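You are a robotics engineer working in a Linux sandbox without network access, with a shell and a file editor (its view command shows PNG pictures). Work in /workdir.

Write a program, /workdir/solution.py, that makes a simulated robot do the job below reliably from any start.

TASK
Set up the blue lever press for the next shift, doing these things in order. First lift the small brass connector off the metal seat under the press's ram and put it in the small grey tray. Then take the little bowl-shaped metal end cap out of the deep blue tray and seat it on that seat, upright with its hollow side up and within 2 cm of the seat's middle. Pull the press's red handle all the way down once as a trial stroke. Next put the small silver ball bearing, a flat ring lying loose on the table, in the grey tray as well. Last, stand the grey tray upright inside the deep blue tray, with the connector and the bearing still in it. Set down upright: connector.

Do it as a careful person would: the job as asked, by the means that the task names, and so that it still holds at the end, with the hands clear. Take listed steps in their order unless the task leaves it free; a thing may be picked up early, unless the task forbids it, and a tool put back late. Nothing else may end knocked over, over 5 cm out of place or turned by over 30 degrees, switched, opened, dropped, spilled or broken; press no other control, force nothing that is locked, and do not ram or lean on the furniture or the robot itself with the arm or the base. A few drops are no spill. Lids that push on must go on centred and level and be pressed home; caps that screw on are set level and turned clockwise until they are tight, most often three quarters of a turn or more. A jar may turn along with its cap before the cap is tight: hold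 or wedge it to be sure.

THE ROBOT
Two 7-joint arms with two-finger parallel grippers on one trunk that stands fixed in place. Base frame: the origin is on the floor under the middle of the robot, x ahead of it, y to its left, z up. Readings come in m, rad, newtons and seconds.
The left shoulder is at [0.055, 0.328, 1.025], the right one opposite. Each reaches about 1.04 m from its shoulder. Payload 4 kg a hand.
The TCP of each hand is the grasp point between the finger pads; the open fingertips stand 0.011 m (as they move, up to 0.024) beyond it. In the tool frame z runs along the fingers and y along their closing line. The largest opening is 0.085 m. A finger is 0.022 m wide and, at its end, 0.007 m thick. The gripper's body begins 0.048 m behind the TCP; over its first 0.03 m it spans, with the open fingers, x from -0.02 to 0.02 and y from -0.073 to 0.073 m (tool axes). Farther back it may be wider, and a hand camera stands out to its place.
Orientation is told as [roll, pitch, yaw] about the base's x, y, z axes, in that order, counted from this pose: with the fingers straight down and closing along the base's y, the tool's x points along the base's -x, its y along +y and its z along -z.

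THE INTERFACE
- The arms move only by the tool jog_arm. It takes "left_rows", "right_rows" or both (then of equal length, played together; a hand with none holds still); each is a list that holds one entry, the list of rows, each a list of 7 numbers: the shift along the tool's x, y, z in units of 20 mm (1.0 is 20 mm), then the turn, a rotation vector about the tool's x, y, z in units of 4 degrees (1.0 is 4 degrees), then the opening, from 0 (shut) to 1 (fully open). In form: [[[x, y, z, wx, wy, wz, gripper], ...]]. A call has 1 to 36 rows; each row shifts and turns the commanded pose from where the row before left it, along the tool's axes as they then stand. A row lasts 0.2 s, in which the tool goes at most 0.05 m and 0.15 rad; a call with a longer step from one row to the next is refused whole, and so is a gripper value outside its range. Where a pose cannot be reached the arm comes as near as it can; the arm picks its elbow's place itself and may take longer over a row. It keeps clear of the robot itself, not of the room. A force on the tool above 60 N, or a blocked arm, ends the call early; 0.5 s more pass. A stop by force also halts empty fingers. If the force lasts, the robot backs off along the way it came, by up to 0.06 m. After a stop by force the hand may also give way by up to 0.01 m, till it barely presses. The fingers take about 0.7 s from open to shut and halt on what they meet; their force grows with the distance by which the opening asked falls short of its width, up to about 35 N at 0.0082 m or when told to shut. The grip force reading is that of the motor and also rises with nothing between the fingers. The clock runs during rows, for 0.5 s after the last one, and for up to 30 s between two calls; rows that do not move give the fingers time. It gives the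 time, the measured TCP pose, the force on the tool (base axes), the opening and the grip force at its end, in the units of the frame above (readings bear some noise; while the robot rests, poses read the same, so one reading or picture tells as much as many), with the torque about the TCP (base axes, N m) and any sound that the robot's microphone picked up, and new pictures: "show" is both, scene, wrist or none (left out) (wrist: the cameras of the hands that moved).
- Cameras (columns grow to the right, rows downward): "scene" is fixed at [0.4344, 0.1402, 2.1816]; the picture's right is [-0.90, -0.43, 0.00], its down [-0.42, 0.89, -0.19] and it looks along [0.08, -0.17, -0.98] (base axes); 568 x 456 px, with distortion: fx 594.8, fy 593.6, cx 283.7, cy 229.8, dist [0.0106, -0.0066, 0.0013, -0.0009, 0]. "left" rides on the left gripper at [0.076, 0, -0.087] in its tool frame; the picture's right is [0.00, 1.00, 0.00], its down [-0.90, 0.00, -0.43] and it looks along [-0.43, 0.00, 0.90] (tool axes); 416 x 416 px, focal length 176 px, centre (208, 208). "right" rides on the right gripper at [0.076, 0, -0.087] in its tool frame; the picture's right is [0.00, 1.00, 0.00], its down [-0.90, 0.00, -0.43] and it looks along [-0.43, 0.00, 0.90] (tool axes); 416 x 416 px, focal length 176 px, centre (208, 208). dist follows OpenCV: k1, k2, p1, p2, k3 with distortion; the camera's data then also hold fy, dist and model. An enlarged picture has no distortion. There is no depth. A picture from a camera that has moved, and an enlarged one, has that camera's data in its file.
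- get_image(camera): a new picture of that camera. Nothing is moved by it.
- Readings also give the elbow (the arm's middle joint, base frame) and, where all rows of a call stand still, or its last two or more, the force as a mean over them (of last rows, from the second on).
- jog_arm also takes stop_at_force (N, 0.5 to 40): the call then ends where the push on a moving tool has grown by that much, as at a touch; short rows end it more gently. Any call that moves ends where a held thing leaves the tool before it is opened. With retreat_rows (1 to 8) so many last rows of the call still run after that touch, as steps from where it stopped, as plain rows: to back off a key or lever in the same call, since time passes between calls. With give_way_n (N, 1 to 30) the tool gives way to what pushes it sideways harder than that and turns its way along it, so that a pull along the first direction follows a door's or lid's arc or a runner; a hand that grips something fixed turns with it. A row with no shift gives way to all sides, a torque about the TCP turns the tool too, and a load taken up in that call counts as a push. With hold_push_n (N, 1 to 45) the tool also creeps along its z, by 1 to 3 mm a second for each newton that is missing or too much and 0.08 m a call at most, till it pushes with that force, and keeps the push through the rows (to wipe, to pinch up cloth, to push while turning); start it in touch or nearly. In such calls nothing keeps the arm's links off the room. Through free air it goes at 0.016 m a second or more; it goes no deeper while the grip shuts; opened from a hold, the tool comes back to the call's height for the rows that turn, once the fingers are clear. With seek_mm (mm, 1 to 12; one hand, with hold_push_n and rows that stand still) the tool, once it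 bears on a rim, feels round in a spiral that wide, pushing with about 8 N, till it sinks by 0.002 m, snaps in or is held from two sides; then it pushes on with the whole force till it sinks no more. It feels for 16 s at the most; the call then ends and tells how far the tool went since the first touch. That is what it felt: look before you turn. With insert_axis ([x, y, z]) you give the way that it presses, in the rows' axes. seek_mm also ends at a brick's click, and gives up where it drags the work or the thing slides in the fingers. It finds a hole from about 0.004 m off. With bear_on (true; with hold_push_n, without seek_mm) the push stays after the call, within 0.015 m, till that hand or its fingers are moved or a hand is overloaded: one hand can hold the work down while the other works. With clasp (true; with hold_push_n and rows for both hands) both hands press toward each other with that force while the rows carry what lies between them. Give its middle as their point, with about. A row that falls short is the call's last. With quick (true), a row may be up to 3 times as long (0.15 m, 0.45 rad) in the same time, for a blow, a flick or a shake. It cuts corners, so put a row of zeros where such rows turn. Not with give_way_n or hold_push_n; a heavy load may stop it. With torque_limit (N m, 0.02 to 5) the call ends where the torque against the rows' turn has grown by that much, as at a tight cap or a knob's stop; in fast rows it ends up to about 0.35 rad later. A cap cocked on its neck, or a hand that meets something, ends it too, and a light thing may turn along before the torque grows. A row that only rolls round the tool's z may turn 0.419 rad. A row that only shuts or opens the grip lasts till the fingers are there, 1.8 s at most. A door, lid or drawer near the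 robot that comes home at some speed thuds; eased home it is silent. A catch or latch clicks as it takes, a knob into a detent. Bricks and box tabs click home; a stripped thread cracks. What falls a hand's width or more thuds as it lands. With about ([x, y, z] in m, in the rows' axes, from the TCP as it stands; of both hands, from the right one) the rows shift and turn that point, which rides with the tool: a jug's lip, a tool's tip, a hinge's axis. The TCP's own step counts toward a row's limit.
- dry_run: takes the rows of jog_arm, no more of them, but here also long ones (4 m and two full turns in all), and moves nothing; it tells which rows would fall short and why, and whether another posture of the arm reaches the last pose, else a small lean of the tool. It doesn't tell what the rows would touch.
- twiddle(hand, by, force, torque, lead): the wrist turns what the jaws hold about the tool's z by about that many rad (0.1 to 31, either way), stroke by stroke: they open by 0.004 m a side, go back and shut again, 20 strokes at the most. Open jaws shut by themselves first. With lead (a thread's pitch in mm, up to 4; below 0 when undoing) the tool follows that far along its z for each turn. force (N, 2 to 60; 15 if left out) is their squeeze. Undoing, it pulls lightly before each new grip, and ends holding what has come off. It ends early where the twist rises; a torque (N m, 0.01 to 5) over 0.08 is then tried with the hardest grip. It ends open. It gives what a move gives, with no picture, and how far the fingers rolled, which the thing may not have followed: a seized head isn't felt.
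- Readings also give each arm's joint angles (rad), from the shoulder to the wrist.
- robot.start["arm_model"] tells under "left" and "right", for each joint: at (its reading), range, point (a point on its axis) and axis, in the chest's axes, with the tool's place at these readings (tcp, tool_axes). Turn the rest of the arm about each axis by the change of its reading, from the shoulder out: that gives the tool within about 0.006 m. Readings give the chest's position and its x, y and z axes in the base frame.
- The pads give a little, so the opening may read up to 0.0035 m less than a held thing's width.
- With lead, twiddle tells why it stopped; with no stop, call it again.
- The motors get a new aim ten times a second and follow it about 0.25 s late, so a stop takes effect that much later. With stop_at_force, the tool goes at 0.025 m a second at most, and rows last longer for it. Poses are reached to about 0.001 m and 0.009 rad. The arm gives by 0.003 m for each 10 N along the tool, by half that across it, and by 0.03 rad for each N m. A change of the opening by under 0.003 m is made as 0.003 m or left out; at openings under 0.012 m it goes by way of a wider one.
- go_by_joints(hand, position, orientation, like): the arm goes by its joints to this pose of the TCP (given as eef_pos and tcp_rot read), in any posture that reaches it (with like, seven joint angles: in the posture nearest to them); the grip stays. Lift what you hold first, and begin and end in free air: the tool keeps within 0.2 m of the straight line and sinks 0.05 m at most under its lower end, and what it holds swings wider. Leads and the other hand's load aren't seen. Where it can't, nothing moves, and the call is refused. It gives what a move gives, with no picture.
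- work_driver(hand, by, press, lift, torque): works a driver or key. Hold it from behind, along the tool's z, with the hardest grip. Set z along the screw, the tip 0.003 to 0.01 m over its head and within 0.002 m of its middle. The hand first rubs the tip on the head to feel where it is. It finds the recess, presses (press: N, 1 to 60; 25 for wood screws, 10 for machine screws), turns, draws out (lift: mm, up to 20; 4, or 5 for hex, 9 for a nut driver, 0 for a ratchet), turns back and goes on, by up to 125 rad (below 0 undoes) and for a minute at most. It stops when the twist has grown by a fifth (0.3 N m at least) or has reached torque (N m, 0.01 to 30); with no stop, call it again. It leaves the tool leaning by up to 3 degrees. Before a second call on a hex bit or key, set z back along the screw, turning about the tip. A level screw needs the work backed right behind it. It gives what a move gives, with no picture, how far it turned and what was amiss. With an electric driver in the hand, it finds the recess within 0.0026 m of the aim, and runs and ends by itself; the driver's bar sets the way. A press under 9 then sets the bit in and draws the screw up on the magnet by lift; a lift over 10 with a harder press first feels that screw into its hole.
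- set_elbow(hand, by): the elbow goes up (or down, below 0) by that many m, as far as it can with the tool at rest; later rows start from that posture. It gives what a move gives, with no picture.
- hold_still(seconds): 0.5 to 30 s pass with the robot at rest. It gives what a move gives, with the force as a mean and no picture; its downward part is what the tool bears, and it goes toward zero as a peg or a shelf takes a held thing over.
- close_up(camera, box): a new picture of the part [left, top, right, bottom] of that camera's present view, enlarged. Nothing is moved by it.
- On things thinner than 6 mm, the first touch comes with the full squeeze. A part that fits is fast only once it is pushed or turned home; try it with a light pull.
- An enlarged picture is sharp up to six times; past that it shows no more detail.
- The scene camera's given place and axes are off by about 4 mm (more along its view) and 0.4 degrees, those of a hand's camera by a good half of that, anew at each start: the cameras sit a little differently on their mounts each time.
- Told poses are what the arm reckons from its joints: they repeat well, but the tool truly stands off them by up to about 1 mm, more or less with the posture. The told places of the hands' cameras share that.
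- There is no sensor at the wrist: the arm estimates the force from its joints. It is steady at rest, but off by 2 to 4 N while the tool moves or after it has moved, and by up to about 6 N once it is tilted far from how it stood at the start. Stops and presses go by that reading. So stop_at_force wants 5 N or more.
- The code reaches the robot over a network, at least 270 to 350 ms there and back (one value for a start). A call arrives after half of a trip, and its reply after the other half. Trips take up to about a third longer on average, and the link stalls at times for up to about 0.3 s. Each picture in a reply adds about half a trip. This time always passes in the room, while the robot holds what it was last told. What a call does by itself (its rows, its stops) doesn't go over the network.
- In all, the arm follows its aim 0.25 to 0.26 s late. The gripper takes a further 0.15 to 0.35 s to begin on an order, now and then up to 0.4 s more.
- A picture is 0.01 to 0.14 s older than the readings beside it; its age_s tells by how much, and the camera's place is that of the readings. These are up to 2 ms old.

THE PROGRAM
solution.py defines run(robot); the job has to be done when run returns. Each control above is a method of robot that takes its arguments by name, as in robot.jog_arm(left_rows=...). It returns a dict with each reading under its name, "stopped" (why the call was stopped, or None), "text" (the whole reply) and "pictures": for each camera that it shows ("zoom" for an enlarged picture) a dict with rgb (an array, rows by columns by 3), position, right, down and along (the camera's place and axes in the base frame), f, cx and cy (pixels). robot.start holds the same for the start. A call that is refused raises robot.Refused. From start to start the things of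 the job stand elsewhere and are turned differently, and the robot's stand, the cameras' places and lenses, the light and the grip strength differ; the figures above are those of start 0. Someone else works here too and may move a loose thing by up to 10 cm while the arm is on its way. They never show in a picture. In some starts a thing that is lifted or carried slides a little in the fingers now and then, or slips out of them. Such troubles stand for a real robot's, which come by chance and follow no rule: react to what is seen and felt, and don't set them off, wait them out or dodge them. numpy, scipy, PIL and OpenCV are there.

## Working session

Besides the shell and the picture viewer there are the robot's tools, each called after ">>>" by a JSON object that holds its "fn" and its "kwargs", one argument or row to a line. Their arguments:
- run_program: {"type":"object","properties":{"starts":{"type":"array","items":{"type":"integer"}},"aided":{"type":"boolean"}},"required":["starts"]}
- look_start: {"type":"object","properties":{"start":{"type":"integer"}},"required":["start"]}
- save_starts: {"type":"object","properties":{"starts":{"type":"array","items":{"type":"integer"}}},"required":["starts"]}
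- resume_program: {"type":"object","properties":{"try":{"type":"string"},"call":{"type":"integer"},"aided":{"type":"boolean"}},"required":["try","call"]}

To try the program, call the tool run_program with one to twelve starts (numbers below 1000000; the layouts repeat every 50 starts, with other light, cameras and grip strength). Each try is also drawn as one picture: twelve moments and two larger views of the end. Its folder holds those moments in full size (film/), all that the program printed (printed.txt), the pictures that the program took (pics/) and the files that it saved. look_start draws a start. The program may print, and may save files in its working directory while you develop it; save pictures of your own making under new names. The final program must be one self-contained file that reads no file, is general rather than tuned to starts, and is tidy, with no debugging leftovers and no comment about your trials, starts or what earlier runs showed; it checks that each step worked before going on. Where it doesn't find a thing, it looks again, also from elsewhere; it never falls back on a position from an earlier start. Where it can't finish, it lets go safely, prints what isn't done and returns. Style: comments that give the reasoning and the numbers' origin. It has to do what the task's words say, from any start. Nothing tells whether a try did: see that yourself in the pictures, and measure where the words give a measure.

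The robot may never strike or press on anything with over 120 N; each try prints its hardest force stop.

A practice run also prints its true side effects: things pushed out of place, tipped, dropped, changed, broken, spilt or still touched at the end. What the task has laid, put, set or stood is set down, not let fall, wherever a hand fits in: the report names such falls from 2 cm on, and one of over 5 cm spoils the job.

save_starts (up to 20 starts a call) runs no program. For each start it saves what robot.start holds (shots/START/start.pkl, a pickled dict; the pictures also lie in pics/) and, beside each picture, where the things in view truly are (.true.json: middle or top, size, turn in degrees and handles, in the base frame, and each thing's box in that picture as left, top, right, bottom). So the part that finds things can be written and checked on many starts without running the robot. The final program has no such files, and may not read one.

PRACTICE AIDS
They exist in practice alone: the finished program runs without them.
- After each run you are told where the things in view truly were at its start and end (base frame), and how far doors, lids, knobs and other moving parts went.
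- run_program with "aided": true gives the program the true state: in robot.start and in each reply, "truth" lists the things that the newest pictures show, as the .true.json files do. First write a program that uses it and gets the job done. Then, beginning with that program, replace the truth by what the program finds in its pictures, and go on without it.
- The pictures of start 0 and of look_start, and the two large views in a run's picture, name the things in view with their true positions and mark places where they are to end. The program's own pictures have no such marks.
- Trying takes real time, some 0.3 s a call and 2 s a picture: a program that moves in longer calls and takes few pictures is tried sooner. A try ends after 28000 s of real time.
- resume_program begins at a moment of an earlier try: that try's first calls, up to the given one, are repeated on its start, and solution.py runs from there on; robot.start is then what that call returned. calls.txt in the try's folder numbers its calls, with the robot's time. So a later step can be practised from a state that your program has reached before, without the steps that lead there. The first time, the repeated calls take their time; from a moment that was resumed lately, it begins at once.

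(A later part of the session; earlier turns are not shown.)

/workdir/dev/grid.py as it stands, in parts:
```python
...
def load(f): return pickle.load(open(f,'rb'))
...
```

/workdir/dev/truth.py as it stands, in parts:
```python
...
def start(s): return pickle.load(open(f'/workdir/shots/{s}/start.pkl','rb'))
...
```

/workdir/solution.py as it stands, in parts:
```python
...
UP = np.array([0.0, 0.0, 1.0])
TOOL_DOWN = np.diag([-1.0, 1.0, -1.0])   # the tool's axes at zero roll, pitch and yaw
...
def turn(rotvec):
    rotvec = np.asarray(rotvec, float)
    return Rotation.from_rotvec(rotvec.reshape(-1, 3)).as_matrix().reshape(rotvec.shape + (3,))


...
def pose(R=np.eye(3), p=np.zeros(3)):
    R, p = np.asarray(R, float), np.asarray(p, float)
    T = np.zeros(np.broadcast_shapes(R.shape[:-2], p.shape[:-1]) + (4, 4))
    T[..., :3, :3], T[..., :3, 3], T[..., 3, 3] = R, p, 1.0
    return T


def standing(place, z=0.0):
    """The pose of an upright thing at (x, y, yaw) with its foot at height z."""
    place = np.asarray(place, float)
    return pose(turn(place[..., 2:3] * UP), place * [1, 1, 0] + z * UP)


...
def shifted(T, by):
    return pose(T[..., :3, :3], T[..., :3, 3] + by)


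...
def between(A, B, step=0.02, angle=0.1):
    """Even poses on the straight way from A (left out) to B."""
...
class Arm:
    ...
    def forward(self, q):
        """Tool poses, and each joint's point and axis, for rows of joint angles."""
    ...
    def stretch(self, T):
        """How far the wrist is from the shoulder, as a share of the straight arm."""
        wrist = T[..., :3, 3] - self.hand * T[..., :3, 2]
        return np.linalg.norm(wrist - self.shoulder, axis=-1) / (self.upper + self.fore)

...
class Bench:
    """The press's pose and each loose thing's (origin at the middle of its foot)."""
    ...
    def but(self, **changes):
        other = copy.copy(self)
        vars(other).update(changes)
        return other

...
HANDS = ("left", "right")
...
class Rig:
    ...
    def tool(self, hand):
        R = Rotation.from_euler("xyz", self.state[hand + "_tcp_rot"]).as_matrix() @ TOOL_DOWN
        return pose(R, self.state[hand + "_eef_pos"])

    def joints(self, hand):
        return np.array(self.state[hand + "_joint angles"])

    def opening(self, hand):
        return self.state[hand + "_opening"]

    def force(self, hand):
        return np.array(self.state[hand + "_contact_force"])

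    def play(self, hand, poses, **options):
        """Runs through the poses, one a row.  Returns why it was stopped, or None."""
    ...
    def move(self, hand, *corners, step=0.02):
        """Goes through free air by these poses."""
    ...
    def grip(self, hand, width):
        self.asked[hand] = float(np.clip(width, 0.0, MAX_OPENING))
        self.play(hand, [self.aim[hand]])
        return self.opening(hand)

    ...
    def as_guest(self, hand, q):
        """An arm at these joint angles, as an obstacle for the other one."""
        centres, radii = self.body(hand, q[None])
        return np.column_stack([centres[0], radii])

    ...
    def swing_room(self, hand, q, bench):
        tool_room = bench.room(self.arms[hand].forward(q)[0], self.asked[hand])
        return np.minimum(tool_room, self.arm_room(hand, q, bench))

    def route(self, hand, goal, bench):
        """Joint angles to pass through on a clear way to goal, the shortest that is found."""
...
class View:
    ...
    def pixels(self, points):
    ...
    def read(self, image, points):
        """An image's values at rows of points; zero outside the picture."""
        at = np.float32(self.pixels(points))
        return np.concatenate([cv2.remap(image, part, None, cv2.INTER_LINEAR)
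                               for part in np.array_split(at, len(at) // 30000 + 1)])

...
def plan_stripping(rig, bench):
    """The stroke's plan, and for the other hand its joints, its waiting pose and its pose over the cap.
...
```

```bash
cd /workdir; head -n 20 runs/011_start2/printed.txt; grep -n "robot\|Refused" /dev/null; ls runs/011_start2
```

```text
[[ 0.9091 -0.4165 -0.0045  0.4272]
 [-0.4165 -0.9091 -0.0002 -0.1048]
 [-0.004   0.002  -1.      0.7883]
 [ 0.      0.      0.      1.    ]]
tip 1 before 0.0559 z 0.7812 Fz 0.6
    ask 0.048 op 0.0485 Fz 1.0 gf 0.4 z 0.7815 
    ask 0.044 op 0.044 Fz 1.6 gf 0.4 z 0.7836 stopped in row 1 (right hand): the held thing left the tool; the commanded pose is now the measured one
    ask 0.04 op 0.0393 Fz 5.3 gf 2.9 z 0.7859 
    ask 0.036 op 0.0381 Fz 6.2 gf 16.8 z 0.7866 
    ask 0.032 op 0.0381 Fz 6.3 gf 16.9 z 0.7866 
    ask 0 op 0.0381 Fz 6.4 gf 30.5 z 0.7868 
     ([0.429, -0.104, 0.765], [0.757, 0.773], 0)
tip 3 before 0.0585 z 0.7830 Fz 0.6
    ask 0.048 op 0.0485 Fz 1.0 gf 0.1 z 0.7826 
    ask 0.044 op 0.0444 Fz 1.7 gf 0.0 z 0.7832 
    ask 0.04 op 0.0432 Fz 9.2 gf 10.4 z 0.7839 
    ask 0.036 op 0.0376 Fz 9.6 gf 18.9 z 0.7864 
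    ask 0.032 op 0.0376 Fz 9.6 gf 18.3 z 0.7864 
    ask 0 op 0.0376 Fz 9.6 gf 30.9 z 0.7864 
     ([0.43, -0.105, 0.765], [0.757, 0.773], 0)
calls.txt
film
film.png
pics
printed.txt
solution.py
```

```bash
cd /workdir/dev; cat > x4.py <<'E'

import pickle
np.set_printoptions(precision=4,suppress=True,linewidth=200)
def run(robot):
    st=pickle.load(open('/workdir/shots/2/start.pkl','rb'))
    class R: pass
    r=R(); r.start={**st,**robot.start}
    rig=Rig(r); rig.robot=robot; h='left'; rig.asked[h]=0.0
    T0=rig.tool(h); print(T0)
    def tr(tag):
        t={t['name']:t for t in robot.get_image(camera=h)['truth']}.get('ball bearing tray')
        print(tag,'t',rig.state['t'],rig.tool(h)[:3,3],rig.opening(h),rig.force(h),rig.state[h+'_ft_torque'],t and (t['centre'],t['foot_top_z'],t['tilt'],t['yaw']),rig.state['stopped'])
    tr('start')
    for i in range(4):
        rig.play(h,between(rig.aim[h],shifted(rig.aim[h],0.01*UP),0.004)); tr('up')
    for i in range(3):
        rig.state=robot.hold_still(seconds=4); tr('hold')
    for i in range(4):
        rig.play(h,between(rig.aim[h],shifted(rig.aim[h],[-0.04,0,0]),0.015)); tr('side')
E
cat p[1-4]_*.py x4.py > ../solution.py
```

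```text
(no output)
```

>>> {"fn": "resume_program", "kwargs": {
  "try": "009_start2",
  "call": 32,
  "aided": true
}}

```text
start 2: the program ran to its end; ended at 106 s after 23 calls; force stops 0; side effects: none; picture: runs/012_start2/film.png
truly, at the start (base frame, m): hose connector middle [0.82, -0.212, 0.828], turned -45.0 degrees; ball bearing tray inside top [0.894, 0.135, 0.757], turned -119.0 degrees; end cap middle [0.427, -0.106, 0.765], turned -137.0 degrees; lever press nest top [0.82, -0.212, 0.81], turned -135.0 degrees; lever press handle middle [0.776, -0.224, 1.313], turned to -0.0 degrees (shut 0.0, open 80.0); ball bearing middle [0.65, 0.192, 0.753], turned -20.0 degrees; ball bearing tray middle [0.894, 0.135, 0.772], turned -119.0 degrees; end cap tray inside top [0.446, -0.127, 0.757], turned -134.0 degrees; end cap tray middle [0.446, -0.127, 0.805], turned -134.0 degrees
truly, at the end (base frame, m): hose connector middle [0.82, -0.212, 0.828], turned -45.0 degrees; ball bearing tray inside top [0.782, 0.135, 0.757], turned -119.0 degrees; end cap middle [0.427, -0.106, 0.765], turned -137.0 degrees; lever press nest top [0.82, -0.212, 0.81], turned -135.0 degrees; lever press handle middle [0.776, -0.224, 1.313], turned to -0.0 degrees (shut 0.0, open 80.0); ball bearing middle [0.65, 0.192, 0.753], turned -20.0 degrees; ball bearing tray middle [0.782, 0.135, 0.772], turned -119.0 degrees; end cap tray inside top [0.446, -0.127, 0.757], turned -134.0 degrees; end cap tray middle [0.446, -0.127, 0.805], turned -134.0 degrees; lever press ram middle [0.82, -0.212, 1.054], slid to -0.0 (shut 0.0, open 0.08)
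truly, parts that move: lever press handle turns from 0 (shut) to 80 (open) degrees: -0 at the start, -0 to -0 on the way, -0 at the end; lever press ram slides from 0 (shut) to 80 (open) mm: -0 at the start, -0 to -0 on the way, -0 at the end
[[ 0.6216 -0.4761  0.6221  0.849 ]
 [-0.3376 -0.8794 -0.3356  0.07  ]
 [ 0.7068 -0.0014 -0.7074  0.8043]
 [ 0.      0.      0.      1.    ]]
start t 74.4 [0.849  0.07   0.8043] 0.0168 [ 0.7  0.  -0.4] [0.09, -0.25, 0.04] ([0.893, 0.133, 0.773], [0.75, 0.795], 0, -119.0) None
up t 76.3 [0.8489 0.0705 0.8142] 0.0168 [ 1.2 -0.7 -2.9] [-0.15, -0.18, -0.05] ([0.893, 0.133, 0.782], [0.759, 0.805], 0, -119.0) None
up t 78.1 [0.8499 0.0699 0.8251] 0.0168 [ 0.8 -1.9 -3.6] [-0.05, -0.16, -0.11] ([0.894, 0.133, 0.793], [0.77, 0.815], 0, -119.0) None
up t 80.0 [0.8487 0.0699 0.8343] 0.0168 [ 1.  -0.9 -2.2] [0.03, 0.03, -0.09] ([0.893, 0.133, 0.803], [0.78, 0.826], 0, -119.0) None
up t 81.8 [0.8492 0.0706 0.8451] 0.0168 [ 0.1 -1.  -2.4] [0.02, -0.14, -0.06] ([0.893, 0.134, 0.813], [0.79, 0.835], 0, -119.0) None
hold t 87.1 [0.8493 0.0706 0.8446] 0.0168 [ 0.3 -1.  -2.4] [0.03, -0.12, -0.07] ([0.893, 0.134, 0.812], [0.789, 0.835], 0, -119.0) None
hold t 92.3 [0.8493 0.0706 0.8447] 0.0168 [ 0.2 -0.9 -2.6] [0.01, -0.14, -0.07] ([0.893, 0.134, 0.812], [0.789, 0.835], 0, -119.0) None
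hold t 97.6 [0.8493 0.0706 0.8447] 0.0168 [ 0.2 -1.2 -2.5] [0.05, -0.14, -0.05] ([0.893, 0.134, 0.812], [0.789, 0.835], 0, -119.0) None
side t 99.5 [0.8089 0.0708 0.8449] 0.0168 [ 0.9 -0.4 -2.3] [0.05, -0.1, 0.05] ([0.853, 0.134, 0.813], [0.79, 0.836], 0, -119.0) None
side t 101.3 [0.7695 0.0714 0.8454] 0.0168 [ 1.4 -0.2 -2.2] [0.18, 0.0, -0.14] ([0.814, 0.134, 0.813], [0.79, 0.836], 0, -119.0) None
side t 103.3 [0.7295 0.0706 0.8449] 0.0 [ 1.  -1.8 -1.4] [0.25, -0.2, -0.06] ([0.782, 0.135, 0.772], [0.75, 0.795], 0, -119.0) stopped in row 3 (left hand): the held thing left the tool; the commanded pose is now the measured one
side t 105.1 [0.6898 0.0704 0.8451] 0.0 [ 1.7 -0.4 -0.3] [0.3, 0.04, -0.01] ([0.782, 0.135, 0.772], [0.75, 0.795], 0, -119.0) None
```

```bash
cd /workdir/dev; cat > x5.py <<'E'

import pickle
np.set_printoptions(precision=3,suppress=True,linewidth=200)
def run(robot):
    S=int(open('/workdir/dev/x5.txt').read())
    st=pickle.load(open(f'/workdir/shots/{S}/start.pkl','rb'))
    class R: pass
    r=R(); r.start=st; rig=Rig(r); rig.robot=robot; rig.state=robot.hold_still(seconds=0.5); rig.aim={h:rig.tool(h) for h in HANDS}
    B=Bench(standing([0.88,-0.02,0]) if S==0 else standing([0.82,-0.212,-np.pi/4]))
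    B.things=dict(blue=standing([0.485,-0.244,np.radians(94)] if S==0 else [0.446,-0.127,np.radians(-134)],0.75))
    (c,hand,joints,style),fork=plan_stripping(rig,B)
    B=B.but(guest=rig.as_guest('left',rig.joints('left')))
    print('left',rig.joints('left'),'now',rig.joints(hand),'goal',joints,style); print(rig.arms[hand].limits.T)
    for corner in rig.route(hand,joints,B):
        start=rig.joints(hand); print('corner',corner)
        legs = int(np.ceil(np.abs(corner - start).max() / 1.0 + 1e-9))
        for q in np.linspace(start, corner, legs + 1)[1:]:
            T = rig.arms[hand].forward(q[None])[0][0]
            angles = Rotation.from_matrix(T[:3, :3] @ TOOL_DOWN).as_euler("xyz")
            print(' ask',q,T[:3,3],'room %.3f'%rig.swing_room(hand,q[None],B)[0],'stretch %.2f'%rig.arms[hand].stretch(T))
            try: rig.state = robot.go_by_joints(hand=hand, position=T[:3, 3].tolist(), orientation=angles.tolist(), like=q.tolist())
            except robot.Refused as e: print('   refused',e); continue
            print(' got',rig.joints(hand),rig.tool(hand)[:3,3],rig.state['t'],[l for l in rig.state['text'].split('\n') if not l.startswith(('t:','left_','right_','chest'))])
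E
echo 0 > x5.txt; cat p[1-4]_*.py x5.py > ../solution.py
```

```text
(no output)
```

>>> {"fn": "resume_program", "kwargs": {
  "try": "009_start0",
  "call": 113,
  "aided": true
}}

```text
start 0: the program ran to its end; ended at 277 s after 4 calls; force stops 0; side effects: none; picture: runs/013_start0/film.png
truly, at the start (base frame, m): hose connector middle [0.888, -0.017, 0.828], turned 18.0 degrees; ball bearing tray inside top [0.617, 0.227, 0.757], turned 17.0 degrees; end cap middle [0.513, -0.244, 0.765], turned 92.0 degrees; lever press nest top [0.88, -0.02, 0.81], turned -90.0 degrees; lever press handle middle [0.857, -0.06, 1.313], turned to -0.0 degrees (shut 0.0, open 80.0); ball bearing middle [0.55, 0.1, 0.753], turned 9.0 degrees; ball bearing tray middle [0.617, 0.227, 0.772], turned 17.0 degrees; end cap tray inside top [0.485, -0.244, 0.757], turned 94.0 degrees; end cap tray middle [0.485, -0.244, 0.805], turned 94.0 degrees
truly, at the end (base frame, m): ball bearing tray inside top [0.617, 0.227, 0.757], turned 17.0 degrees; end cap middle [0.881, -0.019, 0.818], turned 105.0 degrees; lever press nest top [0.88, -0.02, 0.81], turned -90.0 degrees; lever press handle middle [0.857, -0.06, 1.313], turned to -0.0 degrees (shut 0.0, open 80.0); ball bearing middle [0.55, 0.1, 0.753], turned 9.0 degrees; ball bearing tray middle [0.617, 0.227, 0.772], turned 17.0 degrees; end cap tray inside top [0.485, -0.244, 0.757], turned 94.0 degrees; lever press ram middle [0.88, -0.02, 1.054], slid to -0.0 (shut 0.0, open 0.08); end cap tray middle [0.485, -0.244, 0.805], turned 94.0 degrees
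truly, parts that move: lever press handle turns from 0 (shut) to 80 (open) degrees: -0 at the start, -0 to -0 on the way, -0 at the end; lever press ram slides from 0 (shut) to 80 (open) mm: -0 at the start, -0 to -0 on the way, -0 at the end
left [-2.391 -1.421 -1.806  1.377  0.592 -1.225 -1.503] now [-3.075 -0.269 -1.454  1.562 -0.267  1.614 -2.724] goal [-0.723  1.023 -1.714  1.47   0.531 -0.1   -2.32 ] (array([0.683, 0.683, 0.259]), 0.3, -1)
[[-3.054 -2.199 -3.054  0.035 -3.054 -2.042 -3.054]
 [ 3.054  2.199  3.054  2.531  3.054  2.042  3.054]]
corner [-0.723  1.023 -1.714  1.47   0.531 -0.1   -2.32 ]
 ask [-2.291  0.162 -1.541  1.531 -0.001  1.043 -2.589] [ 0.393 -0.661  1.195] room 0.253 stretch 0.72
 got [-2.286  0.11  -1.468  1.532 -0.091  1.045 -2.519] [ 0.394 -0.661  1.194] 273.4 []
 ask [-1.507  0.592 -1.627  1.501  0.265  0.471 -2.454] [ 0.657 -0.467  1.302] room 0.256 stretch 0.73
 got [-1.511  0.569 -1.602  1.503  0.195  0.463 -2.4  ] [ 0.656 -0.466  1.302] 276.4 []
 ask [-0.723  1.023 -1.714  1.47   0.531 -0.1   -2.32 ] [ 0.734 -0.132  1.39 ] room 0.088 stretch 0.74
   refused it found no way there; nothing moved
```

```bash
cd /workdir/dev; python - <<'E'
s=open('x5.py').read()
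s=s.replace("/ 1.0 + 1e-9))","/ 1.0 + 1e-9))")
s=s.replace("for q in np.linspace(start, corner, legs + 1)[1:]:","for q in start+(corner-start)*np.array([1/3,2/3,0.75,0.83,0.9,0.95,1.0,1.05,1.1])[:,None]:")
s=s.replace("'stretch %.2f'","'guest %.3f'%(lambda a,g:(np.linalg.norm(a[:,None,:3]-g[:,:3],axis=-1)-a[:,3:]-g[:,3]).min())(rig.as_guest(hand,q),B.guest),'stretch %.2f'")
s+='''
    print(robot.dry_run(right_rows=[[[0,0,1,0,0,0,1]]*5])['text'][-600:])
'''
open('x5.py','w').write(s)
E
cat p[1-4]_*.py x5.py > ../solution.py
```

```text
(no output)
```

>>> {"fn": "resume_program", "kwargs": {
  "try": "009_start0",
  "call": 113,
  "aided": true
}}

```text
start 0: the program ran to its end; ended at 289 s after 11 calls; force stops 0; side effects: none; picture: runs/014_start0/film.png
truly, at the start (base frame, m): hose connector middle [0.888, -0.017, 0.828], turned 18.0 degrees; ball bearing tray inside top [0.617, 0.227, 0.757], turned 17.0 degrees; end cap middle [0.513, -0.244, 0.765], turned 92.0 degrees; lever press nest top [0.88, -0.02, 0.81], turned -90.0 degrees; lever press handle middle [0.857, -0.06, 1.313], turned to -0.0 degrees (shut 0.0, open 80.0); ball bearing middle [0.55, 0.1, 0.753], turned 9.0 degrees; ball bearing tray middle [0.617, 0.227, 0.772], turned 17.0 degrees; end cap tray inside top [0.485, -0.244, 0.757], turned 94.0 degrees; end cap tray middle [0.485, -0.244, 0.805], turned 94.0 degrees
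truly, at the end (base frame, m): end cap middle [0.881, -0.019, 0.818], turned 105.0 degrees; lever press nest top [0.88, -0.02, 0.81], turned -90.0 degrees; lever press handle middle [0.857, -0.06, 1.313], turned to -0.0 degrees (shut 0.0, open 80.0); ball bearing middle [0.55, 0.1, 0.753], turned 9.0 degrees; ball bearing tray middle [0.617, 0.227, 0.772], turned 17.0 degrees; end cap tray inside top [0.485, -0.244, 0.757], turned 94.0 degrees; lever press ram middle [0.88, -0.02, 1.054], slid to -0.0 (shut 0.0, open 0.08); end cap tray middle [0.485, -0.244, 0.805], turned 94.0 degrees
truly, parts that move: lever press handle turns from 0 (shut) to 80 (open) degrees: -0 at the start, -0 to -0 on the way, -0 at the end; lever press ram slides from 0 (shut) to 80 (open) mm: -0 at the start, -0 to -0 on the way, -0 at the end
left [-2.391 -1.421 -1.806  1.377  0.592 -1.225 -1.503] now [-3.075 -0.269 -1.454  1.562 -0.267  1.614 -2.724] goal [-0.723  1.023 -1.714  1.47   0.531 -0.1   -2.32 ] (array([0.683, 0.683, 0.259]), 0.3, -1)
[[-3.054 -2.199 -3.054  0.035 -3.054 -2.042 -3.054]
 [ 3.054  2.199  3.054  2.531  3.054  2.042  3.054]]
corner [-0.723  1.023 -1.714  1.47   0.531 -0.1   -2.32 ]
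 ask [-2.291  0.162 -1.541  1.531 -0.001  1.043 -2.589] [ 0.393 -0.661  1.195] room 0.253 guest 0.364 stretch 0.72
 got [-2.286  0.11  -1.468  1.532 -0.091  1.045 -2.519] [ 0.394 -0.661  1.194] 273.4 []
 ask [-1.507  0.592 -1.627  1.501  0.265  0.471 -2.454] [ 0.657 -0.467  1.302] room 0.256 guest 0.368 stretch 0.73
 got [-1.511  0.569 -1.602  1.503  0.195  0.463 -2.4  ] [ 0.656 -0.466  1.302] 276.4 []
 ask [-1.311  0.7   -1.649  1.493  0.332  0.329 -2.421] [ 0.697 -0.388  1.329] room 0.258 guest 0.368 stretch 0.73
 got [-1.316  0.681 -1.625  1.492  0.239  0.325 -2.344] [ 0.697 -0.389  1.329] 278.7 []
 ask [-1.123  0.803 -1.67   1.486  0.395  0.191 -2.388] [ 0.722 -0.307  1.353] room 0.218 guest 0.369 stretch 0.73
 got [-1.127  0.78  -1.641  1.485  0.237  0.183 -2.248] [ 0.722 -0.307  1.353] 280.2 []
 ask [-0.959  0.894 -1.688  1.479  0.451  0.071 -2.36 ] [ 0.734 -0.235  1.371] room 0.152 guest 0.369 stretch 0.74
 got [-0.962  0.887 -1.676  1.478  0.244  0.068 -2.164] [ 0.734 -0.236  1.371] 281.7 []
 ask [-0.841  0.958 -1.701  1.475  0.491 -0.014 -2.34 ] [ 0.736 -0.183  1.381] room 0.113 guest 0.349 stretch 0.74
 got [-0.843  0.962 -1.705  1.477  0.26  -0.016 -2.108] [ 0.736 -0.184  1.381] 283.2 []
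 ask [-0.723  1.023 -1.714  1.47   0.531 -0.1   -2.32 ] [ 0.734 -0.132  1.39 ] room 0.088 guest 0.327 stretch 0.74
 got [-0.726  1.019 -1.714  1.473  0.457 -0.103 -2.248] [ 0.734 -0.133  1.389] 284.8 []
 ask [-0.606  1.088 -1.727  1.465  0.571 -0.186 -2.299] [ 0.728 -0.082  1.395] room 0.046 guest 0.295 stretch 0.74
 got [-0.6    1.107 -1.751  1.464  0.487 -0.176 -2.194] [ 0.728 -0.082  1.395] 286.9 []
 ask [-0.488  1.152 -1.74   1.461  0.611 -0.271 -2.279] [ 0.718 -0.033  1.398] room 0.030 guest 0.264 stretch 0.74
 got [-0.485  1.166 -1.761  1.461  0.559 -0.258 -2.203] [ 0.718 -0.034  1.398] 288.3 []
every row is in reach
```

```bash
cd /workdir/dev; sed -i 's/for q in start+(corner-start)\*np.array(.*\[:,None\]:/for q in np.linspace(start, corner, legs + 1)[1:]:/' x5.py; echo 2 > x5.txt; cat p[1-4]_*.py x5.py > ../solution.py
```

```text
(no output)
```

>>> {"fn": "resume_program", "kwargs": {
  "try": "009_start2",
  "call": 143,
  "aided": true
}}

```text
start 2: the program ran to its end; ended at 329 s after 5 calls; force stops 0; side effects: endcap was dropped, not set down; picture: runs/015_start2/film.png
truly, at the start (base frame, m): hose connector middle [0.82, -0.212, 0.828], turned -45.0 degrees; ball bearing tray inside top [0.894, 0.135, 0.757], turned -119.0 degrees; end cap middle [0.427, -0.106, 0.765], turned -137.0 degrees; lever press nest top [0.82, -0.212, 0.81], turned -135.0 degrees; lever press handle middle [0.776, -0.224, 1.313], turned to -0.0 degrees (shut 0.0, open 80.0); ball bearing middle [0.65, 0.192, 0.753], turned -20.0 degrees; ball bearing tray middle [0.894, 0.135, 0.772], turned -119.0 degrees; end cap tray inside top [0.446, -0.127, 0.757], turned -134.0 degrees; end cap tray middle [0.446, -0.127, 0.805], turned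 -134.0 degrees
truly, at the end (base frame, m): hose connector middle [0.6, 0.047, 0.775], turned -118.0 degrees; ball bearing tray inside top [0.606, 0.068, 0.757], turned 165.0 degrees; lever press nest top [0.82, -0.212, 0.81], turned -135.0 degrees; lever press handle middle [0.776, -0.224, 1.313], turned to -0.0 degrees (shut 0.0, open 80.0); ball bearing middle [0.65, 0.192, 0.753], turned -20.0 degrees; ball bearing tray middle [0.606, 0.068, 0.772], turned 165.0 degrees; end cap tray inside top [0.455, -0.134, 0.757], turned -135.0 degrees; lever press ram middle [0.82, -0.212, 1.054], slid to -0.0 (shut 0.0, open 0.08); end cap tray middle [0.455, -0.134, 0.805], turned -135.0 degrees
truly, parts that move: lever press handle turns from 0 (shut) to 80 (open) degrees: -0 at the start, -0 to -0 on the way, -0 at the end; lever press ram slides from 0 (shut) to 80 (open) mm: -0 at the start, -0 to -0 on the way, -0 at the end
left [ 0.829  1.15   0.588  1.375 -2.615  0.744  2.283] now [ 0.845 -0.738  1.037  1.621  0.661  1.881  2.224] goal [ 1.98  -0.953  1.184  1.908 -0.273 -0.411  1.638] (array([0.25 , 0.933, 0.259]), 0.3, 1)
[[-3.054 -2.199 -3.054  0.035 -3.054 -2.042 -3.054]
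 [ 3.054  2.199  3.054  2.531  3.054  2.042  3.054]]
corner [ 1.98  -0.953  1.184  1.908 -0.273 -0.411  1.638]
 ask [ 1.223 -0.81   1.086  1.717  0.35   1.117  2.029] [ 0.449 -0.46   1.176] room 0.256 guest 0.367 stretch 0.67
 got [ 1.223 -0.806  1.091  1.714  0.344  1.119  2.035] [ 0.45  -0.459  1.176] 321.7 []
 ask [ 1.602 -0.881  1.135  1.812  0.039  0.353  1.833] [ 0.576 -0.291  1.324] room 0.164 guest 0.303 stretch 0.63
 got [ 1.613 -0.897  1.122  1.812  0.117  0.356  1.766] [ 0.576 -0.291  1.323] 324.9 []
 ask [ 1.98  -0.953  1.184  1.908 -0.273 -0.411  1.638] [ 0.651 -0.24   1.39 ] room 0.087 guest 0.309 stretch 0.60
 got [ 1.963 -0.923  1.206  1.908 -0.206 -0.398  1.543] [ 0.651 -0.239  1.389] 328.1 []
every row is in reach
```

```bash
cd /workdir/dev; grep -n "put connector" -A3 ../runs/009_start0/printed.txt | cut -c1-150; cat > x6.py <<'E'

import pickle
np.set_printoptions(precision=4,suppress=True,linewidth=200)
def run(robot):
    st=pickle.load(open('/workdir/shots/0/start.pkl','rb'))
    class R: pass
    r=R(); r.start=st; rig=Rig(r); rig.robot=robot; eyes=None
    rig.state=robot.hold_still(seconds=0.5); rig.aim={h:rig.tool(h) for h in HANDS}; h='left'; rig.asked[h]=0
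    T=rig.tool(h); print(T)
    A=pose(turn(T[:3,1]*np.radians(55)*np.sign(np.cross(T[:3,2],-UP)@T[:3,1]))@T[:3,:3],[0.66,0.06,0.86])
    rig.move(h,shifted(T,0.06*UP),A,shifted(A,-0.065*UP)); rig.grip(h,0.085)
    out=[]
    for up,dx in((0.05,0),(0.10,0.03),(0.07,-0.05)):
        rig.move(h,shifted(A,[dx,0,up-0.065]))
        o=robot.get_image(camera=h); t=[t for t in o['truth'] if 'conn' in t['name']][0]; print(t)
        p=View(o['pictures'][h]).pixels(np.array(t['centre'])); 
        o=robot.close_up(camera=h,box=[int(p[0]-45),int(p[1]-45),int(p[0]+45),int(p[1]+45)]); out.append((o['pictures']['zoom'],t))
    rig.move(h,shifted(A,[-0.1,0.25,0.1]))
    o=robot.get_image(camera='scene'); p=View(o['pictures']['scene']).pixels(np.array(t['centre']))
    for k in (47,85):
        o=robot.close_up(camera='scene',box=[int(p[0]-k),int(p[1]-k*0.8),int(p[0]+k),int(p[1]+k*0.8)]); out.append((o['pictures']['zoom'],t))
    pickle.dump(out,open('lying.pkl','wb'))
E
cat p[1-4]_*.py x6.py > ../solution.py
```

```text
23:#36 t86 [147s] put connector left lean 60u cost 2.7 final True
24-   #39 t92 see grey      leftz  s0.51 v0.33 [0.618  0.2267 0.75  ] err   1.0  -0.3 yaw -0.6 dz 0
25-   #41 t98 jog_arm left [0.6228, 0.212, 0.8007] F [0.7, -1.7, -0.6] op 0.0112 
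26-   #42 t101 jog_arm left [0.6226, 0.2132, 0.791] F [0.5, -2.6, 1.3] op 0.0112 stopped in row 9 (left hand): the force on the tool changed by as muc
```

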